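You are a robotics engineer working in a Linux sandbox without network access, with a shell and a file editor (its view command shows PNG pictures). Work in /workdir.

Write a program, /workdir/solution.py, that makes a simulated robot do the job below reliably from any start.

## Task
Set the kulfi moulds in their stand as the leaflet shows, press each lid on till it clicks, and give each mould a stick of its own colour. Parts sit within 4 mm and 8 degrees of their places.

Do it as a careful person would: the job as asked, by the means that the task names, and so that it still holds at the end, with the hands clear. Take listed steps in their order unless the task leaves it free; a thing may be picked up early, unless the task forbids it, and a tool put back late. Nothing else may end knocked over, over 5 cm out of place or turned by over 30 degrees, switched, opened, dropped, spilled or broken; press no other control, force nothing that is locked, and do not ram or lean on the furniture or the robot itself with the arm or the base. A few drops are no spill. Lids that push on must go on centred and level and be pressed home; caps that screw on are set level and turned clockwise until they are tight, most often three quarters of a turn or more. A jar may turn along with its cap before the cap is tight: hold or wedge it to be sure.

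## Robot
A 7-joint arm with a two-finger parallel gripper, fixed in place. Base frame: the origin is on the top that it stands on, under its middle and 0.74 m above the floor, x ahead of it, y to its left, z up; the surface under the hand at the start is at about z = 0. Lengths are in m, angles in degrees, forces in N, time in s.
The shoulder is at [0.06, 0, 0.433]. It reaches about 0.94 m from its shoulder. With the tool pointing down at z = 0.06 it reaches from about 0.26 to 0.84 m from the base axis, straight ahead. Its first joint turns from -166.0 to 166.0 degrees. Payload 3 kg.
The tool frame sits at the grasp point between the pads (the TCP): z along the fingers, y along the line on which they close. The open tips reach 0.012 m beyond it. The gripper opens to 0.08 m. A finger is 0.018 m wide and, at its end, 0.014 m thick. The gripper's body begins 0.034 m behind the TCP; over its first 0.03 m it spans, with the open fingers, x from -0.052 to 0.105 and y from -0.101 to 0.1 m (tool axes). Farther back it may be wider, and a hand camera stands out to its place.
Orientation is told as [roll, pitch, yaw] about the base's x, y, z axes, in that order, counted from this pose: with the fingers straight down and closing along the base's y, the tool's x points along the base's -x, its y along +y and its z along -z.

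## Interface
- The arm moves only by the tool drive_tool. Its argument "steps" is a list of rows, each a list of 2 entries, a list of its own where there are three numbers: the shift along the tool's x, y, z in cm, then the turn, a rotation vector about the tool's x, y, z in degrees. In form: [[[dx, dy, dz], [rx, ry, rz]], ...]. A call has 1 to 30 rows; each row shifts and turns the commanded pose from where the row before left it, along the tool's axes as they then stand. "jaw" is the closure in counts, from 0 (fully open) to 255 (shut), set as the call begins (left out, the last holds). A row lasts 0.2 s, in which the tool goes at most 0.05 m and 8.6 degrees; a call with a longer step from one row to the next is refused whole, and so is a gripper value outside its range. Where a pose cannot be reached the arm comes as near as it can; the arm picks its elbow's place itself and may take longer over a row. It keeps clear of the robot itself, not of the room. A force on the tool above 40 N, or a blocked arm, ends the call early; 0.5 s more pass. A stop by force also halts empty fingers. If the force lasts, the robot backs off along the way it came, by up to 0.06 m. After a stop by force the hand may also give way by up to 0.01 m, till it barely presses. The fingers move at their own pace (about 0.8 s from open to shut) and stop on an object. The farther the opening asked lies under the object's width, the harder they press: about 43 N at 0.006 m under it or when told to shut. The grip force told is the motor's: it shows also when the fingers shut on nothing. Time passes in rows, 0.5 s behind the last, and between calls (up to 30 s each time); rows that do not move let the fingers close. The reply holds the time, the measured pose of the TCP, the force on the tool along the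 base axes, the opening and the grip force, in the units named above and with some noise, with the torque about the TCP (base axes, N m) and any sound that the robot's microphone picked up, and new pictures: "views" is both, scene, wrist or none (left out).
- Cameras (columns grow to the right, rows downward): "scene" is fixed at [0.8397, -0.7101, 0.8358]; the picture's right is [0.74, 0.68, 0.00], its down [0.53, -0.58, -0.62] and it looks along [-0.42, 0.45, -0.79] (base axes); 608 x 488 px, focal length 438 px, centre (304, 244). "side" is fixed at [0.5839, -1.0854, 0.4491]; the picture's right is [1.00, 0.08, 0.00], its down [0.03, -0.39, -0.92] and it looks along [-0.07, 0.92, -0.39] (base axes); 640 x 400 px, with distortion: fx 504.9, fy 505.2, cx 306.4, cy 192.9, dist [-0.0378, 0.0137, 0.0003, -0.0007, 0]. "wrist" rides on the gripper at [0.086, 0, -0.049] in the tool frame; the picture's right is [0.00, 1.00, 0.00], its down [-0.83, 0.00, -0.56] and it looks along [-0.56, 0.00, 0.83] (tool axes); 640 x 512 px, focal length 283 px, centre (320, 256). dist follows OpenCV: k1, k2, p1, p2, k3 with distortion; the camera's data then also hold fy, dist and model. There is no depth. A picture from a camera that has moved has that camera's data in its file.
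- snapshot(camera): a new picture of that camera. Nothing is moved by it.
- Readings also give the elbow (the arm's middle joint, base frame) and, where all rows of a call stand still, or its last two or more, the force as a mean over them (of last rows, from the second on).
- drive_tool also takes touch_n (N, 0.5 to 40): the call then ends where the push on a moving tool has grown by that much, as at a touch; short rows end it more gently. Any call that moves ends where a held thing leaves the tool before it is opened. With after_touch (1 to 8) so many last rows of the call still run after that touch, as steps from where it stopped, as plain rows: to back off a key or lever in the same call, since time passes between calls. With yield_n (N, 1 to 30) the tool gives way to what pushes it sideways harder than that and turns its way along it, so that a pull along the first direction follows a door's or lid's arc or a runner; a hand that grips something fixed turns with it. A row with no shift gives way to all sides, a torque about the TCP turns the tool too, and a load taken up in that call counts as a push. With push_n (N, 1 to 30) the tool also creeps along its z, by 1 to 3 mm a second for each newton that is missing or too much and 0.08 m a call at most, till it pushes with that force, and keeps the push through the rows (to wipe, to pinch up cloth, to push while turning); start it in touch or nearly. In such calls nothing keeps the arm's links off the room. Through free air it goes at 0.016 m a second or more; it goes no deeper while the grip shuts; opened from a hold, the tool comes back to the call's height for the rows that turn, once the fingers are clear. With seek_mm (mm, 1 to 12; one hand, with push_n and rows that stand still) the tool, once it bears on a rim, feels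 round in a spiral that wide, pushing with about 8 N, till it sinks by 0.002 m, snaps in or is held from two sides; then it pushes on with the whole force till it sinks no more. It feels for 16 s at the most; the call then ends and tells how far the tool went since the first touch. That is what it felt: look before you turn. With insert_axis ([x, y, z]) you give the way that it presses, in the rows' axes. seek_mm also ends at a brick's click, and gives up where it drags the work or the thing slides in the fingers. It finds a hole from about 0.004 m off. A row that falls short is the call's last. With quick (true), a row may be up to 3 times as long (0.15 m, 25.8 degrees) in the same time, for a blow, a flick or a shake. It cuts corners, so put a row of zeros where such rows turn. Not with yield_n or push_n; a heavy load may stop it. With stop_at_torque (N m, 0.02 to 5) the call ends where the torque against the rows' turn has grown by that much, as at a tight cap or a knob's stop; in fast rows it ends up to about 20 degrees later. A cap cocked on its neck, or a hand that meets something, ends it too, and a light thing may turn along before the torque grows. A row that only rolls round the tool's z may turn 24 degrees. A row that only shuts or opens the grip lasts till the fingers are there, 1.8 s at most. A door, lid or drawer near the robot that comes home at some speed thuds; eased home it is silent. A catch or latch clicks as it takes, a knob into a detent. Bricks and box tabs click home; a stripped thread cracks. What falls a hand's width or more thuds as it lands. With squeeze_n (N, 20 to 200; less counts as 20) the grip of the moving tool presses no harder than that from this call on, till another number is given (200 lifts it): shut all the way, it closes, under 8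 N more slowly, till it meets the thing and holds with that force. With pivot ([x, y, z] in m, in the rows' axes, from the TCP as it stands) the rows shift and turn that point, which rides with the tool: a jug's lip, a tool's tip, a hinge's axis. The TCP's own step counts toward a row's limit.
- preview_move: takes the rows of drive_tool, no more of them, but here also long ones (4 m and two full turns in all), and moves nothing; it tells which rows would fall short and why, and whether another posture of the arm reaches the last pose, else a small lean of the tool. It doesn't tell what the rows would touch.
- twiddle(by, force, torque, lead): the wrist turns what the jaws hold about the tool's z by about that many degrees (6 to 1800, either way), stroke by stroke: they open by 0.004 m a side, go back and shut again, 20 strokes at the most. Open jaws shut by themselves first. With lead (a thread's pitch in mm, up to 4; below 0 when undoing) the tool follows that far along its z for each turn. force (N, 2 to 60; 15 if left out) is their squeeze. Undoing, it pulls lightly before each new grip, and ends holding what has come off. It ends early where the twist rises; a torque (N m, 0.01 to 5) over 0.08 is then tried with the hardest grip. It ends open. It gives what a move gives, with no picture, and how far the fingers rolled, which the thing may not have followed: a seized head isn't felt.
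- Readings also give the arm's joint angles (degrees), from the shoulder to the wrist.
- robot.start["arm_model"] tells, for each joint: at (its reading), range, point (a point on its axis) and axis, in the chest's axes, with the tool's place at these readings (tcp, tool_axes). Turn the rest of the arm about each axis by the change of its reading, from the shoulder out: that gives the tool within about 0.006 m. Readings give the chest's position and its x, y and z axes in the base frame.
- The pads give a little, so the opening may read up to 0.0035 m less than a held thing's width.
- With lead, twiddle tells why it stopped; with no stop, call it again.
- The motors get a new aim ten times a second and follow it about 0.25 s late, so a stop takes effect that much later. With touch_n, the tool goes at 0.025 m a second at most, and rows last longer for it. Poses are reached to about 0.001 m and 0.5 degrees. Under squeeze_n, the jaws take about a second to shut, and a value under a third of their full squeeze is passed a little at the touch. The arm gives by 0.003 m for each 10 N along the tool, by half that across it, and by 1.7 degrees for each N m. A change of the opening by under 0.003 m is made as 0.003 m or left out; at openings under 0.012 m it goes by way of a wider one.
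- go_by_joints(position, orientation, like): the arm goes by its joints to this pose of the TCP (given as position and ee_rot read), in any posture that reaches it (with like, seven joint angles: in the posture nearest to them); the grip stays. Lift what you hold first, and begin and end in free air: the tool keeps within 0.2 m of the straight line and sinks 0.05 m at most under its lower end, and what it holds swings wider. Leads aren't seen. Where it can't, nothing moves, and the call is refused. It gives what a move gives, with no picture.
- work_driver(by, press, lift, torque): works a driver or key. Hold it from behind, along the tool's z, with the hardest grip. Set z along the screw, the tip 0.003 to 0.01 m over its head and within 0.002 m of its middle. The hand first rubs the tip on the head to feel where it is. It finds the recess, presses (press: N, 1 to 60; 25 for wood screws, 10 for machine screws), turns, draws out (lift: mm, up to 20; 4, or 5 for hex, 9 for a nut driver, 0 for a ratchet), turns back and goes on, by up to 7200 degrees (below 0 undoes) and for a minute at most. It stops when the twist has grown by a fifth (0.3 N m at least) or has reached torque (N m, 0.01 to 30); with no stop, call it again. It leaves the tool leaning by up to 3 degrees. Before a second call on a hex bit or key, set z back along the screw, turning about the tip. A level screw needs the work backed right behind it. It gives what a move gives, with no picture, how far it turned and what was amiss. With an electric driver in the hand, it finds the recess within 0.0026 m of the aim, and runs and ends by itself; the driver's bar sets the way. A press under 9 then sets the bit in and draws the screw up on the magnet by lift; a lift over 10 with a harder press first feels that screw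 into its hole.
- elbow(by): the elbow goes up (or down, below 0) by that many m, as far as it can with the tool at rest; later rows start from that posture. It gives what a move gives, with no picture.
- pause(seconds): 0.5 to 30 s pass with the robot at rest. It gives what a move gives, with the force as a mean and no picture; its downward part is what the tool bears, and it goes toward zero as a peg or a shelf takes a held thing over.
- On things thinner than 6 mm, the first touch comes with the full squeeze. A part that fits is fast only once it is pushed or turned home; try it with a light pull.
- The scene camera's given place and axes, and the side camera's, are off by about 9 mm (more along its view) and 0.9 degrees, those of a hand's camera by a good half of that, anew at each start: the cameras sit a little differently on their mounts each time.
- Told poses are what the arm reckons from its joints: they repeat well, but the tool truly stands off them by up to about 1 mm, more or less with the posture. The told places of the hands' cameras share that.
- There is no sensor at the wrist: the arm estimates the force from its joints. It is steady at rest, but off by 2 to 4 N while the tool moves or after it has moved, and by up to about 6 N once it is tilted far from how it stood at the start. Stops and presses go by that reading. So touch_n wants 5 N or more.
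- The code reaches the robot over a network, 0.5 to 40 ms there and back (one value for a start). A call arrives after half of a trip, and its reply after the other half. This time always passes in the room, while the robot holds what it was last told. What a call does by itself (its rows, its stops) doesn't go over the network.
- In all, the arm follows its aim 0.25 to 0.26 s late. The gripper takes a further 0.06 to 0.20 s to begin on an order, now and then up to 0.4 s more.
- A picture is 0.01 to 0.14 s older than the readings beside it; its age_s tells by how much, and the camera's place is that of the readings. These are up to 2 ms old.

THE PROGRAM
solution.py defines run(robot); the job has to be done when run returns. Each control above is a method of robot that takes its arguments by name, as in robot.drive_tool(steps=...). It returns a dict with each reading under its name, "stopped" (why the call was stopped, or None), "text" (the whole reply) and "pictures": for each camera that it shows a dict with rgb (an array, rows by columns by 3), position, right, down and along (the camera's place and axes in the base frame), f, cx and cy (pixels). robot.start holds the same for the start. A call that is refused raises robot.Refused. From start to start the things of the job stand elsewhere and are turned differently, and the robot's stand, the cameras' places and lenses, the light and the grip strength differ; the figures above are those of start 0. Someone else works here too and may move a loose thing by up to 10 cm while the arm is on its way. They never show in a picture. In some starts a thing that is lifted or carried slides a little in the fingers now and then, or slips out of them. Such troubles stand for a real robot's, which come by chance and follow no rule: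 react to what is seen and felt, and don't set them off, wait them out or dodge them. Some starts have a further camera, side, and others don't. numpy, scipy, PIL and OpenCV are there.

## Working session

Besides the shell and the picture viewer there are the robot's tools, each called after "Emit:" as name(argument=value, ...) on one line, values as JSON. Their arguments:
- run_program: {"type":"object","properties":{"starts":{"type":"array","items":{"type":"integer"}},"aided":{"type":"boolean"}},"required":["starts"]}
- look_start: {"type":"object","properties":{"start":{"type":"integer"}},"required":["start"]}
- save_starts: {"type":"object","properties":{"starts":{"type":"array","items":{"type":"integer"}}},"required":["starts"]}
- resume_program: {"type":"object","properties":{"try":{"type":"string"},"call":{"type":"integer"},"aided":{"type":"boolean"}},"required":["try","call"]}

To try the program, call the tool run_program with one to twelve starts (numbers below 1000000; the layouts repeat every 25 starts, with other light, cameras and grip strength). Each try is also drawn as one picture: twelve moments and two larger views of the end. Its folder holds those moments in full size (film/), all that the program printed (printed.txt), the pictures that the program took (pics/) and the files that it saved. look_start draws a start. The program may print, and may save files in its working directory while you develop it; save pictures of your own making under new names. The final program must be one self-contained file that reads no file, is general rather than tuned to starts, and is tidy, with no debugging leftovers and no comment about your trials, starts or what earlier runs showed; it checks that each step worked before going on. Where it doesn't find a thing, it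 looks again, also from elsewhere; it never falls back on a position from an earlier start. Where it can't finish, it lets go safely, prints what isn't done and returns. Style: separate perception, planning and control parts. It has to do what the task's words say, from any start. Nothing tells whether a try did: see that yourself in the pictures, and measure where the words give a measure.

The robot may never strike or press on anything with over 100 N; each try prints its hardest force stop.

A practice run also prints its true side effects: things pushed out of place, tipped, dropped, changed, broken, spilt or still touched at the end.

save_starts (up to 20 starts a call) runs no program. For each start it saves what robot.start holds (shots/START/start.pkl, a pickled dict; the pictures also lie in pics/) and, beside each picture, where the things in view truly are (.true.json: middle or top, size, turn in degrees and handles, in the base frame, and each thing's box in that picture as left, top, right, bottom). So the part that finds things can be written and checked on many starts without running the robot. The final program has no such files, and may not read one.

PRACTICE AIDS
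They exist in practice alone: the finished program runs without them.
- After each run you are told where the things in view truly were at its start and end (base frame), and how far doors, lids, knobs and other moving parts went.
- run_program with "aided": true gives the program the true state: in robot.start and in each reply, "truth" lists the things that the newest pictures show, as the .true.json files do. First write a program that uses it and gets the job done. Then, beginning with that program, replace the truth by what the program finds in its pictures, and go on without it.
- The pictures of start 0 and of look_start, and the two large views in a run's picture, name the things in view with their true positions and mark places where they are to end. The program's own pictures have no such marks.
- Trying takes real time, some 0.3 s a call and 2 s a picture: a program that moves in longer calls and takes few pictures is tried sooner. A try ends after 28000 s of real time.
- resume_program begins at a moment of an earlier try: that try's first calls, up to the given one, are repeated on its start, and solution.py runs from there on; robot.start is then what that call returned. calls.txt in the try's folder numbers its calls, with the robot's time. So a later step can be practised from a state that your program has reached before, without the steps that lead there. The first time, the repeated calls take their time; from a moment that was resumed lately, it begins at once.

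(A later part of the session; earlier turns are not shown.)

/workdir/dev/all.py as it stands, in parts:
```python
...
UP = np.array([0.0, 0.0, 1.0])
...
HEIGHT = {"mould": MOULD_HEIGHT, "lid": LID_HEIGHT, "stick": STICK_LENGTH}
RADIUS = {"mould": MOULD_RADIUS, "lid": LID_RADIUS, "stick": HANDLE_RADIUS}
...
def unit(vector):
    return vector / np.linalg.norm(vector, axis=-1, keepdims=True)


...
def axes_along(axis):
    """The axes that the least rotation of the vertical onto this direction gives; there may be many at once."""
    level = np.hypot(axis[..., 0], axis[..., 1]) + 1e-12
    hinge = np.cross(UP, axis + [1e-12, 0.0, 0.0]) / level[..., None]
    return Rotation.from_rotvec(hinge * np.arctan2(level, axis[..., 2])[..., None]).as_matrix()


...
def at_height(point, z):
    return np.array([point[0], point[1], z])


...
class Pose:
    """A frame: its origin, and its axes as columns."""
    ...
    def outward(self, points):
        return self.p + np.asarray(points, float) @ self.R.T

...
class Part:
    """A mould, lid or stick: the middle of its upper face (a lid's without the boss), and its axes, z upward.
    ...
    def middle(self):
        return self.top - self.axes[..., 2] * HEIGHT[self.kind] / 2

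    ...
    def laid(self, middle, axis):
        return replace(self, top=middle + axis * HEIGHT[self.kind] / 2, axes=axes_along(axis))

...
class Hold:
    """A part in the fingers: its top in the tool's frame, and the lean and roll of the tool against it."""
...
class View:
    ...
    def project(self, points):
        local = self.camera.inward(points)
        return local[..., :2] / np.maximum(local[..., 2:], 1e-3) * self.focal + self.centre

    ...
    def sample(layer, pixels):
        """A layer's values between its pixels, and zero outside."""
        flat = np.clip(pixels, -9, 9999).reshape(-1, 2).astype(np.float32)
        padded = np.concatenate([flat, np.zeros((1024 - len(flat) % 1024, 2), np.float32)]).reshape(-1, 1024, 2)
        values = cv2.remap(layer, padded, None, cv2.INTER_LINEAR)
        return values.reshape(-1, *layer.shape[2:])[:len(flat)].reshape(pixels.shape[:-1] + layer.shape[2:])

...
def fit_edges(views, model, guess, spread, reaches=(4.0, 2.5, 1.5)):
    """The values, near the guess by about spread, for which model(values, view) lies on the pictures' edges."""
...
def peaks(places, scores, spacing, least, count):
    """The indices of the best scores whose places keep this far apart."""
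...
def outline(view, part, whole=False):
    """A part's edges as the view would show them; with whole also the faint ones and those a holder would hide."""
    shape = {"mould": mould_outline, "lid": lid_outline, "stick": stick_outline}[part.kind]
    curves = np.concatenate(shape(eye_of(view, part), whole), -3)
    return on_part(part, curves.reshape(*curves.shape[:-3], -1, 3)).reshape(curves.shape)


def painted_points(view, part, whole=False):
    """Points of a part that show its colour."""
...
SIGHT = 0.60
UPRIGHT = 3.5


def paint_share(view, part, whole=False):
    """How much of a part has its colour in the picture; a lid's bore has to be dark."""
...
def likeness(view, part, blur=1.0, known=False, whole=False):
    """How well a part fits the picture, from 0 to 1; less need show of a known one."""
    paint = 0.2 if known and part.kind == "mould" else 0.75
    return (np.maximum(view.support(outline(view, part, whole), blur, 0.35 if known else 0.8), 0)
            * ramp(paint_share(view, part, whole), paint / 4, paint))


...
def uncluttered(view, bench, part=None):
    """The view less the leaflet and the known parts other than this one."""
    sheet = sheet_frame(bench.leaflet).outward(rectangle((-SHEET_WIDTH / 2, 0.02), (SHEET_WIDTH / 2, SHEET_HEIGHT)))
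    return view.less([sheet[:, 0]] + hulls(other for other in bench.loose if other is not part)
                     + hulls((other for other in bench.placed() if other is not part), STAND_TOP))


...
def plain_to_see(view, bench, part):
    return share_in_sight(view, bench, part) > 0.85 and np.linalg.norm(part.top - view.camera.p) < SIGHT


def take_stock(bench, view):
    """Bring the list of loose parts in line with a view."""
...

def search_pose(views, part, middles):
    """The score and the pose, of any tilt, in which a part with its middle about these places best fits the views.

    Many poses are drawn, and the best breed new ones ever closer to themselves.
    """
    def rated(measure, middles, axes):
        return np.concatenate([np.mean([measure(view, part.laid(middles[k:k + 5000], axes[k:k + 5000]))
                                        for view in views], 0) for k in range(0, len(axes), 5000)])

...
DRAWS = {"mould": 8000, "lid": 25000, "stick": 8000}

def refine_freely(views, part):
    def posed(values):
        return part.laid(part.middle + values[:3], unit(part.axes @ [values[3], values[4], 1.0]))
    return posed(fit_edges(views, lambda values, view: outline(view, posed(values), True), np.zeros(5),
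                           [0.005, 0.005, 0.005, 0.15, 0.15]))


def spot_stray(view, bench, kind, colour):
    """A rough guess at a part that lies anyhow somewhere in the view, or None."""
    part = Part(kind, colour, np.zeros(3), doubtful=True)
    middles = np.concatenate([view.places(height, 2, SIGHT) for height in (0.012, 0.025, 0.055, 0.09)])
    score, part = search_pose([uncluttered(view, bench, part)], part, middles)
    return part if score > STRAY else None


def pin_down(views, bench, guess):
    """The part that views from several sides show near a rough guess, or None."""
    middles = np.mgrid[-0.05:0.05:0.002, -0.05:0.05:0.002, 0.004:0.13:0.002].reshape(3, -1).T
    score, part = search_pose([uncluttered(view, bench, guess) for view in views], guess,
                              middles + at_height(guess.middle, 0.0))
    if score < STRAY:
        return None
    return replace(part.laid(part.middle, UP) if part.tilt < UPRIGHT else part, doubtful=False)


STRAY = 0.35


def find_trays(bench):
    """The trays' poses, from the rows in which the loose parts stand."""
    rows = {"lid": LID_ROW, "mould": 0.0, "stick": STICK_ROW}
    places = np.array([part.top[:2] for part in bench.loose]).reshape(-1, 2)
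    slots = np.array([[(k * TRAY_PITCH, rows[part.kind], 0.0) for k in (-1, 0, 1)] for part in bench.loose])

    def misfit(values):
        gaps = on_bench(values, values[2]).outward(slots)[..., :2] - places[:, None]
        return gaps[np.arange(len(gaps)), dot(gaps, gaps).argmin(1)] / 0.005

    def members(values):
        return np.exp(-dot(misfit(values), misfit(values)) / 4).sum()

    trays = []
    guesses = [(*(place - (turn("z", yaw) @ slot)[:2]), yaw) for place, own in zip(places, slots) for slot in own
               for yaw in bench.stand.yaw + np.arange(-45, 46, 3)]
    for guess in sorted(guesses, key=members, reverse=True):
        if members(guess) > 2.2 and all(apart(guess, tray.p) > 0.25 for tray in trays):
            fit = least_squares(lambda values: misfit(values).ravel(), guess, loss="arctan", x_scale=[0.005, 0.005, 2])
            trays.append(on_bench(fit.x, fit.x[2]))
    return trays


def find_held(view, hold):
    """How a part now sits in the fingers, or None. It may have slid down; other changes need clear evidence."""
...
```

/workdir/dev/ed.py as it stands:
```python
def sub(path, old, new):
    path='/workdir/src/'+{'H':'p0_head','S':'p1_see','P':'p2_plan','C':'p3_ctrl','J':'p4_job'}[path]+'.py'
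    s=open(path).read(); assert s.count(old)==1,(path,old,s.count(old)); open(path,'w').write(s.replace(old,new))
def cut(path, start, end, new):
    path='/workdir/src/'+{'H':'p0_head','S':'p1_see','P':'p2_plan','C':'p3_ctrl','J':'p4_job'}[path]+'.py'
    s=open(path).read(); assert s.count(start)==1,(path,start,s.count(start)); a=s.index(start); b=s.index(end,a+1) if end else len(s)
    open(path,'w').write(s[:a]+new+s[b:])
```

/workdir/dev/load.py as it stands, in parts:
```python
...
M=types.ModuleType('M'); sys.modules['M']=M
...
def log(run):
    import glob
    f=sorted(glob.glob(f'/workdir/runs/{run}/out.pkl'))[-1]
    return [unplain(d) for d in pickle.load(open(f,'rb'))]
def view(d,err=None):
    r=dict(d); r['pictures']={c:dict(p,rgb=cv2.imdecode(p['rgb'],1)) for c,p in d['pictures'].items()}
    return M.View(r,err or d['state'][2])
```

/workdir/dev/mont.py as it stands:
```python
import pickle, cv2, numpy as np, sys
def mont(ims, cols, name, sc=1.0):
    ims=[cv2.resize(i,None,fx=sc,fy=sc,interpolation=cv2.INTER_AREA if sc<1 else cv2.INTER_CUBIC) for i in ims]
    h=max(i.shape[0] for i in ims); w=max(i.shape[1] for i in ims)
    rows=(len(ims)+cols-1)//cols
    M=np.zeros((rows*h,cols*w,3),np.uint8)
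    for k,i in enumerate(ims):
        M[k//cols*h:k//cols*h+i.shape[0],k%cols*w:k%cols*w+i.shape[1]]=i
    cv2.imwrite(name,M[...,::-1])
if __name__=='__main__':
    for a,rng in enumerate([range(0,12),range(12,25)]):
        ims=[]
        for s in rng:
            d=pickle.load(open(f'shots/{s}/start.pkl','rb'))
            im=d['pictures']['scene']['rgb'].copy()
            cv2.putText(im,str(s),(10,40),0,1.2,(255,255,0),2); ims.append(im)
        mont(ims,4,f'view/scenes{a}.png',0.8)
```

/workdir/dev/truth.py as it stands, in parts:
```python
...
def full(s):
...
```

View /workdir/view/a.png

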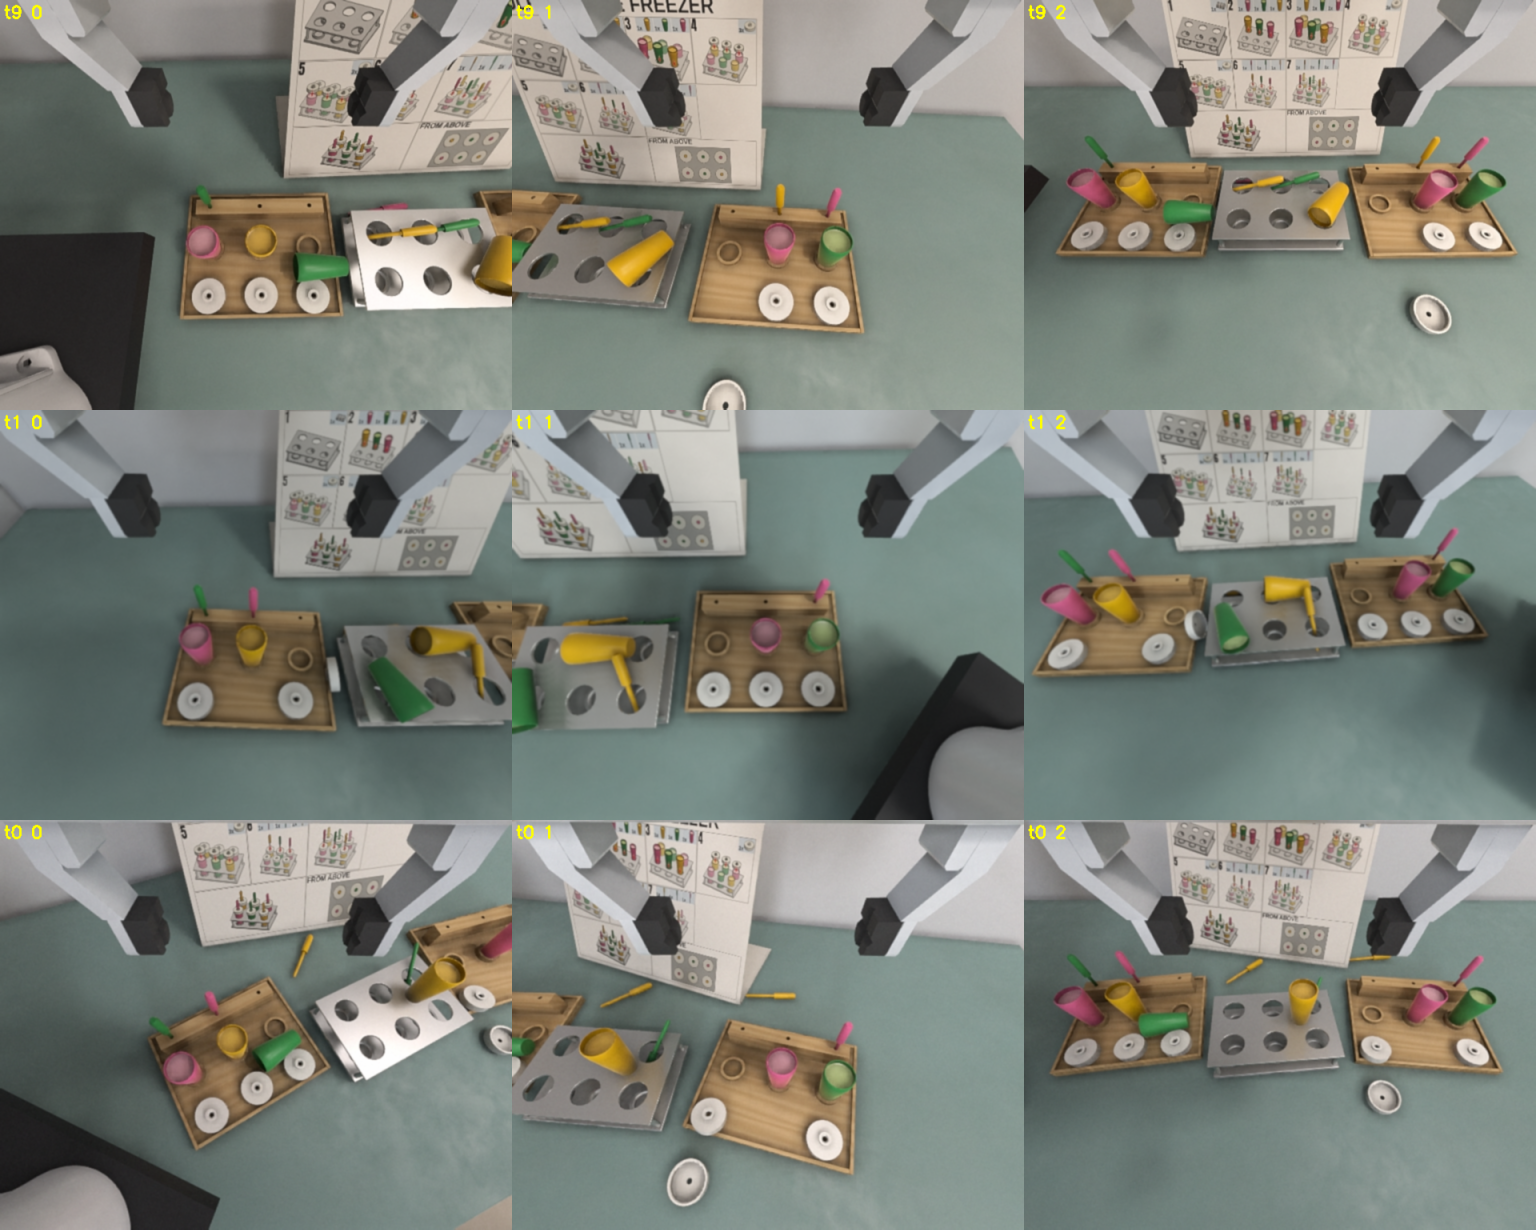

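```bash
cd /workdir/dev && python - <<'E'
from load import *
import glob
# greenness of lids against the table over the starts
for r in sorted(glob.glob('/workdir/runs/015*')+glob.glob('/workdir/runs/014*')+glob.glob('/workdir/runs/016*')):
    run=os.path.basename(r); L=log(run); G=[];T=[]
    for d in [d for d in L[:-1] if d.get('pictures') and 'pick' in d['where']][:20:2]:
        v=view(d); b=d['state'][0]
        g=(v.image[...,1]-(v.image[...,0]+v.image[...,2])/2)/(v.image.max(-1)+1)
        for p in b.loose:
            if p.kind=='lid' and M.plain_to_see(v,b,p): G+=list(v.sample(g,v.project(M.painted_points(v,p))))
        px=v.project(b.stand.outward(np.c_[np.linspace(-.3,.3,30),np.full(30,-.17),np.zeros(30)])); T+=list(v.sample(g,px)[v.sample(v.free,px)>.9])
    if G and T: print(run,'lid',np.percentile(G,[5,50,95]).round(3),'table',np.percentile(T,[15,50,95]).round(3))
E
```

```text
014_start14 lid [0.01  0.017 0.023] table [0.076 0.082 0.096]
014_start15 lid [-0.005  0.003  0.011] table [0.071 0.079 0.086]
014_start16 lid [0.    0.007 0.012] table [0.07  0.079 0.097]
014_start19 lid [0.002 0.009 0.015] table [0.058 0.071 0.087]
014_start4 lid [0.007 0.013 0.018] table [0.062 0.081 0.089]
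015_start100 lid [-0.01  -0.003  0.005] table [0.056 0.063 0.077]
015_start101 lid [0.034 0.042 0.049] table [0.112 0.119 0.124]
015_start105 lid [-0.005  0.005  0.015] table [0.081 0.088 0.095]
015_start106 lid [0.014 0.022 0.029] table [0.089 0.102 0.11 ]
015_start109 lid [-0.     0.01   0.018] table [0.07  0.076 0.085]
015_start110 lid [-0.009 -0.     0.008] table [0.074 0.081 0.091]
015_start111 lid [-0.001  0.011  0.017] table [0.087 0.094 0.099]
015_start112 lid [0.029 0.034 0.038] table [0.09  0.095 0.102]
015_start114 lid [-0.006 -0.001  0.003] table [0.06  0.067 0.076]
015_start118 lid [0.01  0.019 0.029] table [0.084 0.092 0.102]
015_start120 lid [0.006 0.011 0.016] table [0.071 0.077 0.082]
015_start121 lid [0.001 0.006 0.01 ] table [0.065 0.074 0.079]
016_start0 lid [-0.008 -0.002  0.015] table [0.059 0.062 0.073]
016_start1 lid [0.007 0.014 0.019] table [0.091 0.094 0.099]
016_start9 lid [-0.003  0.003  0.078] table [0.061 0.065 0.08 ]
```

```bash
cd /workdir/dev && python - <<'E'
from ed import *
cut('S',"def search_pose(views","def find_trays",'''def refine_freely(views, part):
    def posed(values):
        return part.laid(part.middle + values[:3], unit(part.axes @ [values[3], values[4], 1.0]))
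    return posed(fit_edges(views, lambda values, view: outline(view, posed(values), True), np.zeros(5),
                           [0.005, 0.005, 0.005, 0.15, 0.15]))


def likely_poses(views, part, centre, radius):
    """Middles and axes, drawn at random, for which at least two views show the part's colour along it."""
    def painted(points):
        shares = [view.sample(view.paint[part.colour] * view.free, view.project(points)) for view in views]
        return np.sort(shares, 0)[-2:].min(0)

    draw = np.random.default_rng(0)
    middles = draw.uniform(at_height(centre - radius, 0.003), at_height(centre + radius, 0.125), (1000000, 3))
    middles = middles[painted(middles) > 0.5]
    if not len(middles):
        return middles, middles
    middles, axes = draw.choice(middles, 400000), unit(draw.normal(size=(400000, 3)))
    first, second = (axes,) * 2 if part.kind != "lid" else np.moveaxis(axes_along(axes), -1, 0)[:2]
    reach = max(0.45 * HEIGHT[part.kind], 0.8 * RADIUS[part.kind])
    paint = sum(painted(middles + side * reach * way) for way in (first, second) for side in (-1, 1))
    best = np.argsort(-paint.round(1), kind="stable")[:DRAWS[part.kind]]
    return middles[best], axes[best]


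def find_stray(views, bench, part, centre, radius):
    """The part, in any pose about a centre, as views from several sides show it, or None.

    Many poses are tried, and the best breed new ones ever closer to themselves.
    """
    def rated(poses, blur):
        return np.mean([likeness(view, poses, blur, whole=True) for view in views], 0)

    views, draw = [uncluttered(view, bench, part) for view in views], np.random.default_rng(0)
    middles, axes = likely_poses(views, part, centre, radius)
    if not len(middles):
        return None
    for blur, shift, tip in ((3.5, 0.004, 0.1), (3.0, 0.003, 0.07), (2.0, 0.002, 0.05), (1.5, 0.001, 0.03), (1.5, 0, 0)):
        scores = np.concatenate([rated(part.laid(middles[k:k + 5000], axes[k:k + 5000]), blur)
                                 for k in range(0, len(axes), 5000)])
        parents = peaks(np.c_[middles, 0.03 * axes], scores, shift + 0.002, -1.0, 100)
        middles, axes = np.repeat(middles[parents], 30, 0), np.repeat(axes[parents], 30, 0)
        child = (np.arange(len(axes)) % 30 > 0)[:, None]
        middles = middles + child * draw.normal(size=axes.shape) * shift
        axes = unit(axes + child * draw.normal(size=axes.shape) * tip * (2.5 if part.kind == "lid" else 1))
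        axes[1::30] *= -1
    best = max((refine_freely(views, part.laid(middles[k], axes[k])) for k in range(0, min(len(axes), 120), 30)),
               key=lambda fit: rated(fit, 1.0))
    if rated(best, 1.0) < STRAY[part.kind]:
        return None
    return best.laid(best.middle, UP) if best.tilt < UPRIGHT else best


''')
sub('S',"UPRIGHT = 3.5\n",'UPRIGHT = 3.5\nSTRAY = {"mould": 0.45, "lid": 0.55, "stick": 0.33}\nDRAWS = {"mould": 8000, "lid": 40000, "stick": 8000}\n')
E
cat > t26.py <<'E'
# stray search on the drop experiment's pictures
from load import *
import copy
for run in sys.argv[1:]:
  L=log(run); P=[d for d in L[:-1] if d.get('pictures')][-17:]
  b=copy.deepcopy(L[-1]['state'][0]); V=[view(d) for d in P]
  for v in V[:5]: M.take_stock(b,v)
  b.loose=[p for p in b.loose if not p.doubtful]
  found=[]; M.STRAY={k:0.2 for k in M.STRAY}
  for c,(x,y) in enumerate([(-.22, 0), (-.08, -.08), (.08, -.08), (.22, 0)]):
    ch=V[5+3*c:8+3*c]; centre=b.stand.outward([x,y,0])
    for kind,colour in [('lid','white'),('mould','yellow'),('mould','green'),('stick','yellow'),('stick','green'),('stick','pink')]:
      for rep in range(2):
        t=time.process_time(); q=M.find_stray(ch,b,M.Part(kind,colour,np.zeros(3)),centre,.15)
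        if q is None: break
        sc=[round(float(M.likeness(M.uncluttered(w,b),q,1.,whole=True)),2) for w in ch]
        print(run[-2:],c,kind,colour,q.middle.round(4).tolist(),round(q.tilt),sc,'%.2f'%np.mean(sc),'%.1fs'%(time.process_time()-t))
        found.append((q,ch[np.argmax(sc)],np.mean(sc)))
        if np.mean(sc)<.5: break
        b.loose.append(q)
  ims=[]
  for q,w,s in found:
    c=w.project(q.middle); im=draw(w,[M.outline(w,q,True)],1.5,False); x,y=np.clip(np.int32([(639-c[0])*1.5,(511-c[1])*1.5]),[110,110],[850,658]); im=im[y-110:y+110,x-110:x+110].copy(); cv2.putText(im,'%s %.2f'%(q.kind,s),(5,20),0,.6,(255,255,0),2); ims.append(im)
  mont(ims,7,'/workdir/view/%s.png'%run,1)
E
(timeout 570 python t26.py 016_start1 > /tmp/a.txt 2>&1 &) ; timeout 570 python t26.py 016_start9 016_start0; cat /tmp/a.txt
```

```text
t9 0 lid white [0.3645, 0.3364, 0.0117] 118 [0.69, 0.66, 0.5] 0.62 8.0s
t9 0 lid white [0.2516, 0.2954, 0.0288] 68 [0.47, 0.4, 0.66] 0.51 7.6s
t9 0 mould green [0.383, 0.1738, 0.0307] 89 [0.84, 0.85, 0.85] 0.85 3.0s
t9 0 stick yellow [0.4746, 0.2113, 0.0762] 11 [0.57, 0.0, 0.15] 0.24 4.3s
t9 1 lid white [0.4677, 0.2394, 0.0611] 122 [0.37, 0.56, 0.62] 0.52 7.5s
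t9 1 lid white [0.5105, 0.2374, 0.0643] 58 [0.59, 0.16, 0.66] 0.47 7.2s
t9 1 mould yellow [0.6181, 0.1716, 0.0659] 85 [0.91, 0.0, 0.79] 0.57 3.4s
t9 1 stick yellow [0.4924, 0.2176, 0.0495] 66 [0.53, 0.84, 0.51] 0.63 4.0s
t9 1 stick green [0.5536, 0.2205, 0.0558] 80 [0.65, 0.0, 0.52] 0.39 4.2s
t9 2 lid white [0.7487, 0.017, 0.0108] 179 [0.9, 0.88, 0.75] 0.84 8.1s
t9 2 lid white [0.5655, 0.2424, 0.0566] 59 [0.27, 0.61, 0.68] 0.52 7.6s
t9 2 stick green [0.5552, 0.2208, 0.0527] 73 [0.54, 0.62, 0.46] 0.54 4.0s
t9 3 lid white [0.7017, 0.3418, 0.0078] 118 [0.32, 0.61, 0.49] 0.47 7.6s
t0 0 lid white [0.2893, -0.1705, 0.0189] 78 [0.29, 0.45, 0.35] 0.36 7.7s
t0 0 mould green [0.3492, -0.1304, 0.027] 87 [0.83, 0.75, 0.87] 0.82 3.1s
t0 1 lid white [0.4424, -0.3382, 0.0317] 93 [0.28, 0.64, 0.3] 0.41 7.4s
t0 1 mould yellow [0.5121, -0.3035, 0.0842] 0 [0.76, 0.0, 0.71] 0.49 3.0s
t0 1 stick yellow [0.5036, -0.1302, 0.0298] 138 [0.27, 0.5, 0.0] 0.26 4.3s
t0 2 lid white [0.513, -0.4785, 0.0115] 145 [0.85, 0.88, 0.78] 0.84 7.9s
t0 2 lid white [0.5728, -0.4264, 0.0179] 8 [0.87, 0.91, 0.84] 0.87 6.7s
t0 2 mould yellow [0.5113, -0.304, 0.0841] 0 [0.89, 0.91, 0.56] 0.79 2.9s
t0 2 stick green [0.5545, -0.2938, 0.0423] 127 [0.42, 0.65, 0.3] 0.46 3.6s
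t0 3 lid white [0.685, -0.5474, 0.0145] 0 [0.93, 0.89, 0.81] 0.88 7.2s
t0 3 lid white [0.5558, -0.3721, 0.0467] 65 [0.57, 0.6, 0.31] 0.49 7.1s
t0 3 stick yellow [0.7872, -0.2883, 0.0091] 87 [0.72, 0.64, 0.74] 0.70 3.8s
t0 3 stick green [0.5541, -0.2939, 0.0422] 128 [0.5, 0.52, 0.0] 0.34 3.6s
t0 3 stick pink [0.7861, -0.4633, 0.0598] 0 [0.5, 0.0, 0.21] 0.24 3.7s
t1 0 lid white [0.6192, 0.3915, 0.0153] 0 [0.94, 0.86, 0.79] 0.86 7.5s
t1 0 lid white [0.6004, 0.3257, 0.0254] 106 [0.84, 0.83, 0.64] 0.77 6.8s
t1 0 mould yellow [0.5383, 0.2224, 0.0716] 114 [0.53, 0.0, 0.54] 0.36 3.5s
t1 0 mould green [0.5342, 0.3047, 0.0657] 85 [0.86, 0.0, 0.83] 0.56 2.9s
t1 0 stick yellow [0.5545, 0.2624, 0.111] 64 [0.65, 0.0, 0.26] 0.30 4.2s
t1 1 lid white [0.6002, 0.2192, 0.0258] 121 [0.49, 0.58, 0.36] 0.48 8.2s
t1 1 mould yellow [0.5092, 0.1936, 0.0674] 85 [0.84, 0.0, 0.83] 0.56 4.0s
t1 1 stick yellow [0.4649, 0.1965, 0.0675] 51 [0.42, 0.0, 0.48] 0.30 4.3s
t1 2 lid white [0.3525, 0.1719, 0.0067] 89 [0.2, 0.58, 0.44] 0.41 7.3s
t1 2 stick yellow [0.4466, 0.2062, 0.0495] 54 [0.37, 0.6, 0.62] 0.53 4.0s
t1 3 lid white [0.4848, 0.0149, 0.0209] 118 [0.49, 0.54, 0.31] 0.45 7.5s
t1 3 stick green [0.503, 0.1023, -0.0011] 33 [0.34, 0.6, 0.0] 0.31 4.3s
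```

```bash
cd /workdir/dev && cat slips.py slides.py; python slips.py 015; python slips.py 014; python slips.py 013
```

```text
from load import *
import glob
for r in sorted(sum((glob.glob('/workdir/runs/%s*'%a) for a in sys.argv[1:]),[])):
    run=os.path.basename(r); L=log(run)
    for i,d in enumerate(L[:-1]):
        t=d.get('text','')
        if 'left the tool' in t or 'thud' in t:
            h=d['state'][1]; j=i-1
            while 'position' not in L[j]: j-=1
            k=i
            while L[k]['args'].get('jaw')!=255: k-=1
            print(run,d['n'],'/'.join(d['where'][-4:]),h and (str(h.part),round(h.lean),h.top.round(4)),'from',L[j]['position'],'to',d['position'],'w',L[j]['width'],d['width'],'t since grip %.1f'%(d['time_s']-L[k]['time_s']),[l for l in t.split('\n') if 'heard' in l],'placed',len(d['state'][0].placed()))
        if 'force on the tool' in t and 'as was asked' not in t: print(run,d['n'],'FORCE','/'.join(d['where'][-4:]),d['position'],d['ee_rot'],d['force'],d['width'],[l[:120] for l in t.split('\n') if 'stopped' in l])
from load import *
import glob
for r in sorted(sum((glob.glob('/workdir/runs/%s*'%a) for a in sys.argv[1:]),[])):
    run=os.path.basename(r); L=log(run); out=[]
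    for a,b in zip(L[:-2],L[1:-1]):
        h,g=a['state'][1],b['state'][1]
        if h and g and (np.linalg.norm(h.top-g.top)>.0025 or abs(h.lean-g.lean)>3): out.append(f"{a['n']} {h.part.kind} {((g.top-h.top)*1e3).round(1)} {h.lean:.0f}>{g.lean:.0f}")
    print(run,out)
015_start100 238 step/pick/move/drive ('white lid', 0, array([0.0005, 0.    , 0.006 ])) from [0.6342, -0.4882, 0.048] to [0.6352, -0.4878, 0.1281] w 0.0476 0.0143 t since grip 2.3 [] placed 8
015_start106 313 place/carry_over/move/drive ('white lid', -12, array([-0.0035,  0.    ,  0.008 ])) from [0.3339, 0.0164, 0.1605] to [0.4348, 0.2067, 0.1601] w 0.0476 0.0 t since grip 4.1 [] placed 11
015_start112 282 FORCE work/step/pick/set_jaws [0.2513, 0.1161, 0.0269] [-0.1, 4.0, 41.3] [-1.5, 0.8, 4.0] 0.0477 ['stopped in row 1: the force on the tool passed its limit at 40 N (the readings are from after the stop); the commanded p']
015_start114 220 FORCE work/step/pick/set_jaws [0.8032, 0.1147, 0.0267] [-0.2, 0.1, 28.6] [0.0, -0.6, -0.6] 0.0576 ['stopped in row 1: the force on the tool passed its limit at 40 N (the readings are from after the stop); the commanded p']
015_start118 159 step/pick/move/drive ('pink mould', 24, array([-0.0022, -0.    , -0.0011])) from [0.773, 0.4555, 0.1058] to [0.7728, 0.455, 0.201] w 0.0405 0.0 t since grip 2.4 [] placed 5
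015_start120 231 FORCE work/step/pick/set_jaws [0.324, 0.1159, 0.0261] [-0.2, 0.0, 43.9] [2.2, 2.5, 0.7] 0.0479 ['stopped in row 1: the force on the tool passed its limit at 40 N (the readings are from after the stop); the commanded p']
015_start120 284 step/pick/move/drive ('white lid', -4, array([-0.0011, -0.    ,  0.0062])) from [0.2442, 0.1239, 0.0506] to [0.3114, 0.1678, 0.16] w 0.0479 0.0053 t since grip 2.6 ['heard: thud'] placed 10
013_start17 278 place/carry_over/move/drive ('white lid', 0, array([-0.0001, -0.    ,  0.0076])) from [0.6707, 0.4323, 0.16] to [0.5562, 0.2883, 0.1604] w 0.0479 0.0163 t since grip 4.8 ['heard: thud'] placed 8
013_start17 402 FORCE work/step/pick/set_jaws [0.1821, -0.0614, 0.0322] [-0.3, -32.0, -177.1] [0.8, 0.7, 1.5] 0.0445 ['stopped in row 1: the force on the tool passed its limit at 47 N (the readings are from after the stop); the commanded p']
```

```bash
cd /workdir/dev && cat > t27.py <<'E'
# slides in the fingers by the new find_held, per run; overlap of the lids
from load import *
D=pickle.load(open('held.pkl','rb')); D=[e for e in D if e['run'][:3] in sys.argv[1:]]; out={}; seen={}; ov=[]; none=0; t=time.process_time()
for e in D:
    v=view(e['d'],M.Pose(*e['err'])); key=(e['run'],e['pick'])
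    h=seen.get(key) or M.Hold(M.Part(e['kind'],e['colour'],np.zeros(3)),e['top'],e['lean'])
    if key not in seen and e['kind']=='lid': ov.append(round((12-1e3*(e['top'][2]))+0*e['lean'],1) if abs(e['lean'])<5 else np.nan)
    g=M.find_held(v,h)
    if g is None: out.setdefault(e['run'],[]).append((e['n'],e['kind'],'NONE',e['d']['width'])); continue
    seen[key]=g; d=g.top-h.top
    if np.linalg.norm(d)>.0016 or abs(g.lean-h.lean)>2: out.setdefault(e['run'],[]).append((e['n'],e['kind'],(d*1e3).round(1).tolist(),round(h.lean),round(g.lean)))
for k,v in out.items(): print(k,v)
print(len(D),'cpu %.2f'%((time.process_time()-t)/len(D)),'overlap',np.sort(ov))
E
(python t27.py 014 > /tmp/a.txt 2>&1 &); python t27.py 015; cat /tmp/a.txt
```

```text
015_start100 [(166, 'mould', [-4.8, 0.3, -6.0], 28, 30)]
015_start101 [(434, 'stick', [-0.0, -0.3, 1.6], 0, -1)]
015_start105 [(74, 'mould', [1.5, -0.2, -0.9], 0, 0), (97, 'mould', [2.2, -0.2, -1.3], 0, 0), (413, 'stick', [-0.3, -0.2, 2.1], 0, -1)]
015_start106 [(162, 'mould', [1.2, -0.5, 0.8], 20, 23)]
015_start109 [(95, 'mould', [0.1, -0.0, 2.6], 0, 0), (279, 'lid', [-0.7, 0.1, 2.1], 0, 1), (304, 'lid', [-1.9, 0.0, 0.3], 24, 24)]
015_start110 [(353, 'stick', [-0.1, 0.3, 1.6], 0, 0), (377, 'stick', [-0.1, 0.2, 2.5], 0, 0), (425, 'stick', [-0.3, 0.2, 1.8], 0, -1)]
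015_start111 [(460, 'stick', [-0.2, 0.1, 1.9], 0, 0)]
015_start118 [(189, 'mould', [6.9, 0.1, -0.3], 16, -3), (418, 'stick', [-0.0, -0.0, 1.7], 0, 0), (442, 'stick', [-0.2, -0.2, 3.1], 0, -1), (456, 'stick', [-0.5, 0.2, 1.6], -1, 2), (504, 'stick', [-0.2, -0.3, 1.7], 0, 0)]
015_start120 [(211, 'lid', [-0.1, 0.2, 3.4], 0, -1), (314, 'lid', [3.1, 0.6, -5.0], 0, -11), (343, 'lid', [2.1, -0.4, 0.4], -11, -37)]
015_start121 [(162, 'mould', [0.5, -0.0, 3.0], 24, 24), (314, 'lid', [0.2, -0.1, 1.3], 28, 26), (339, 'stick', [-0.2, 0.1, 1.8], 0, 0), (377, 'stick', [1.3, 0.1, -0.1], 0, -2)]
412 cpu 0.14 overlap [4.6 4.8 4.8 5.  5.4 5.5 5.6 5.6 5.8 5.8 5.8 5.8 5.8 5.8 5.9 5.9 5.9 5.9 5.9 6.  6.  6.1 6.1 6.1 6.1 6.1 6.2 6.2 6.2 6.2 6.3 6.3 6.3 6.3 6.4 6.5 6.5 6.6 6.6 6.6 6.7 6.7
 6.8 7.  7.  7.3 7.4 7.7 nan nan nan nan nan nan nan nan nan nan nan nan nan nan nan nan nan nan nan nan nan nan]
014_start15 [(151, 'mould', [-1.6, 0.3, 0.8], -8, -8), (375, 'stick', [-0.2, 0.1, 1.9], 0, -1), (425, 'stick', [-0.2, -0.0, 2.5], 0, 0)]
014_start16 [(288, 'lid', [-2.3, -0.3, -0.0], 8, 8)]
014_start19 [(178, 'mould', [0.9, -0.0, -0.8], 10, 8), (192, 'mould', [0.2, -0.1, -0.3], 7, 5), (441, 'stick', [-0.3, -0.1, 2.6], 0, -1)]
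014_start4 [(373, 'stick', [-0.2, -0.3, 1.6], 0, 0)]
182 cpu 0.13 overlap [4.6 4.9 5.2 5.3 5.4 5.4 5.5 5.8 5.8 5.9 5.9 6.  6.1 6.1 6.4 6.5 6.5 6.5 6.7 nan nan nan nan nan nan nan nan nan nan nan]
```

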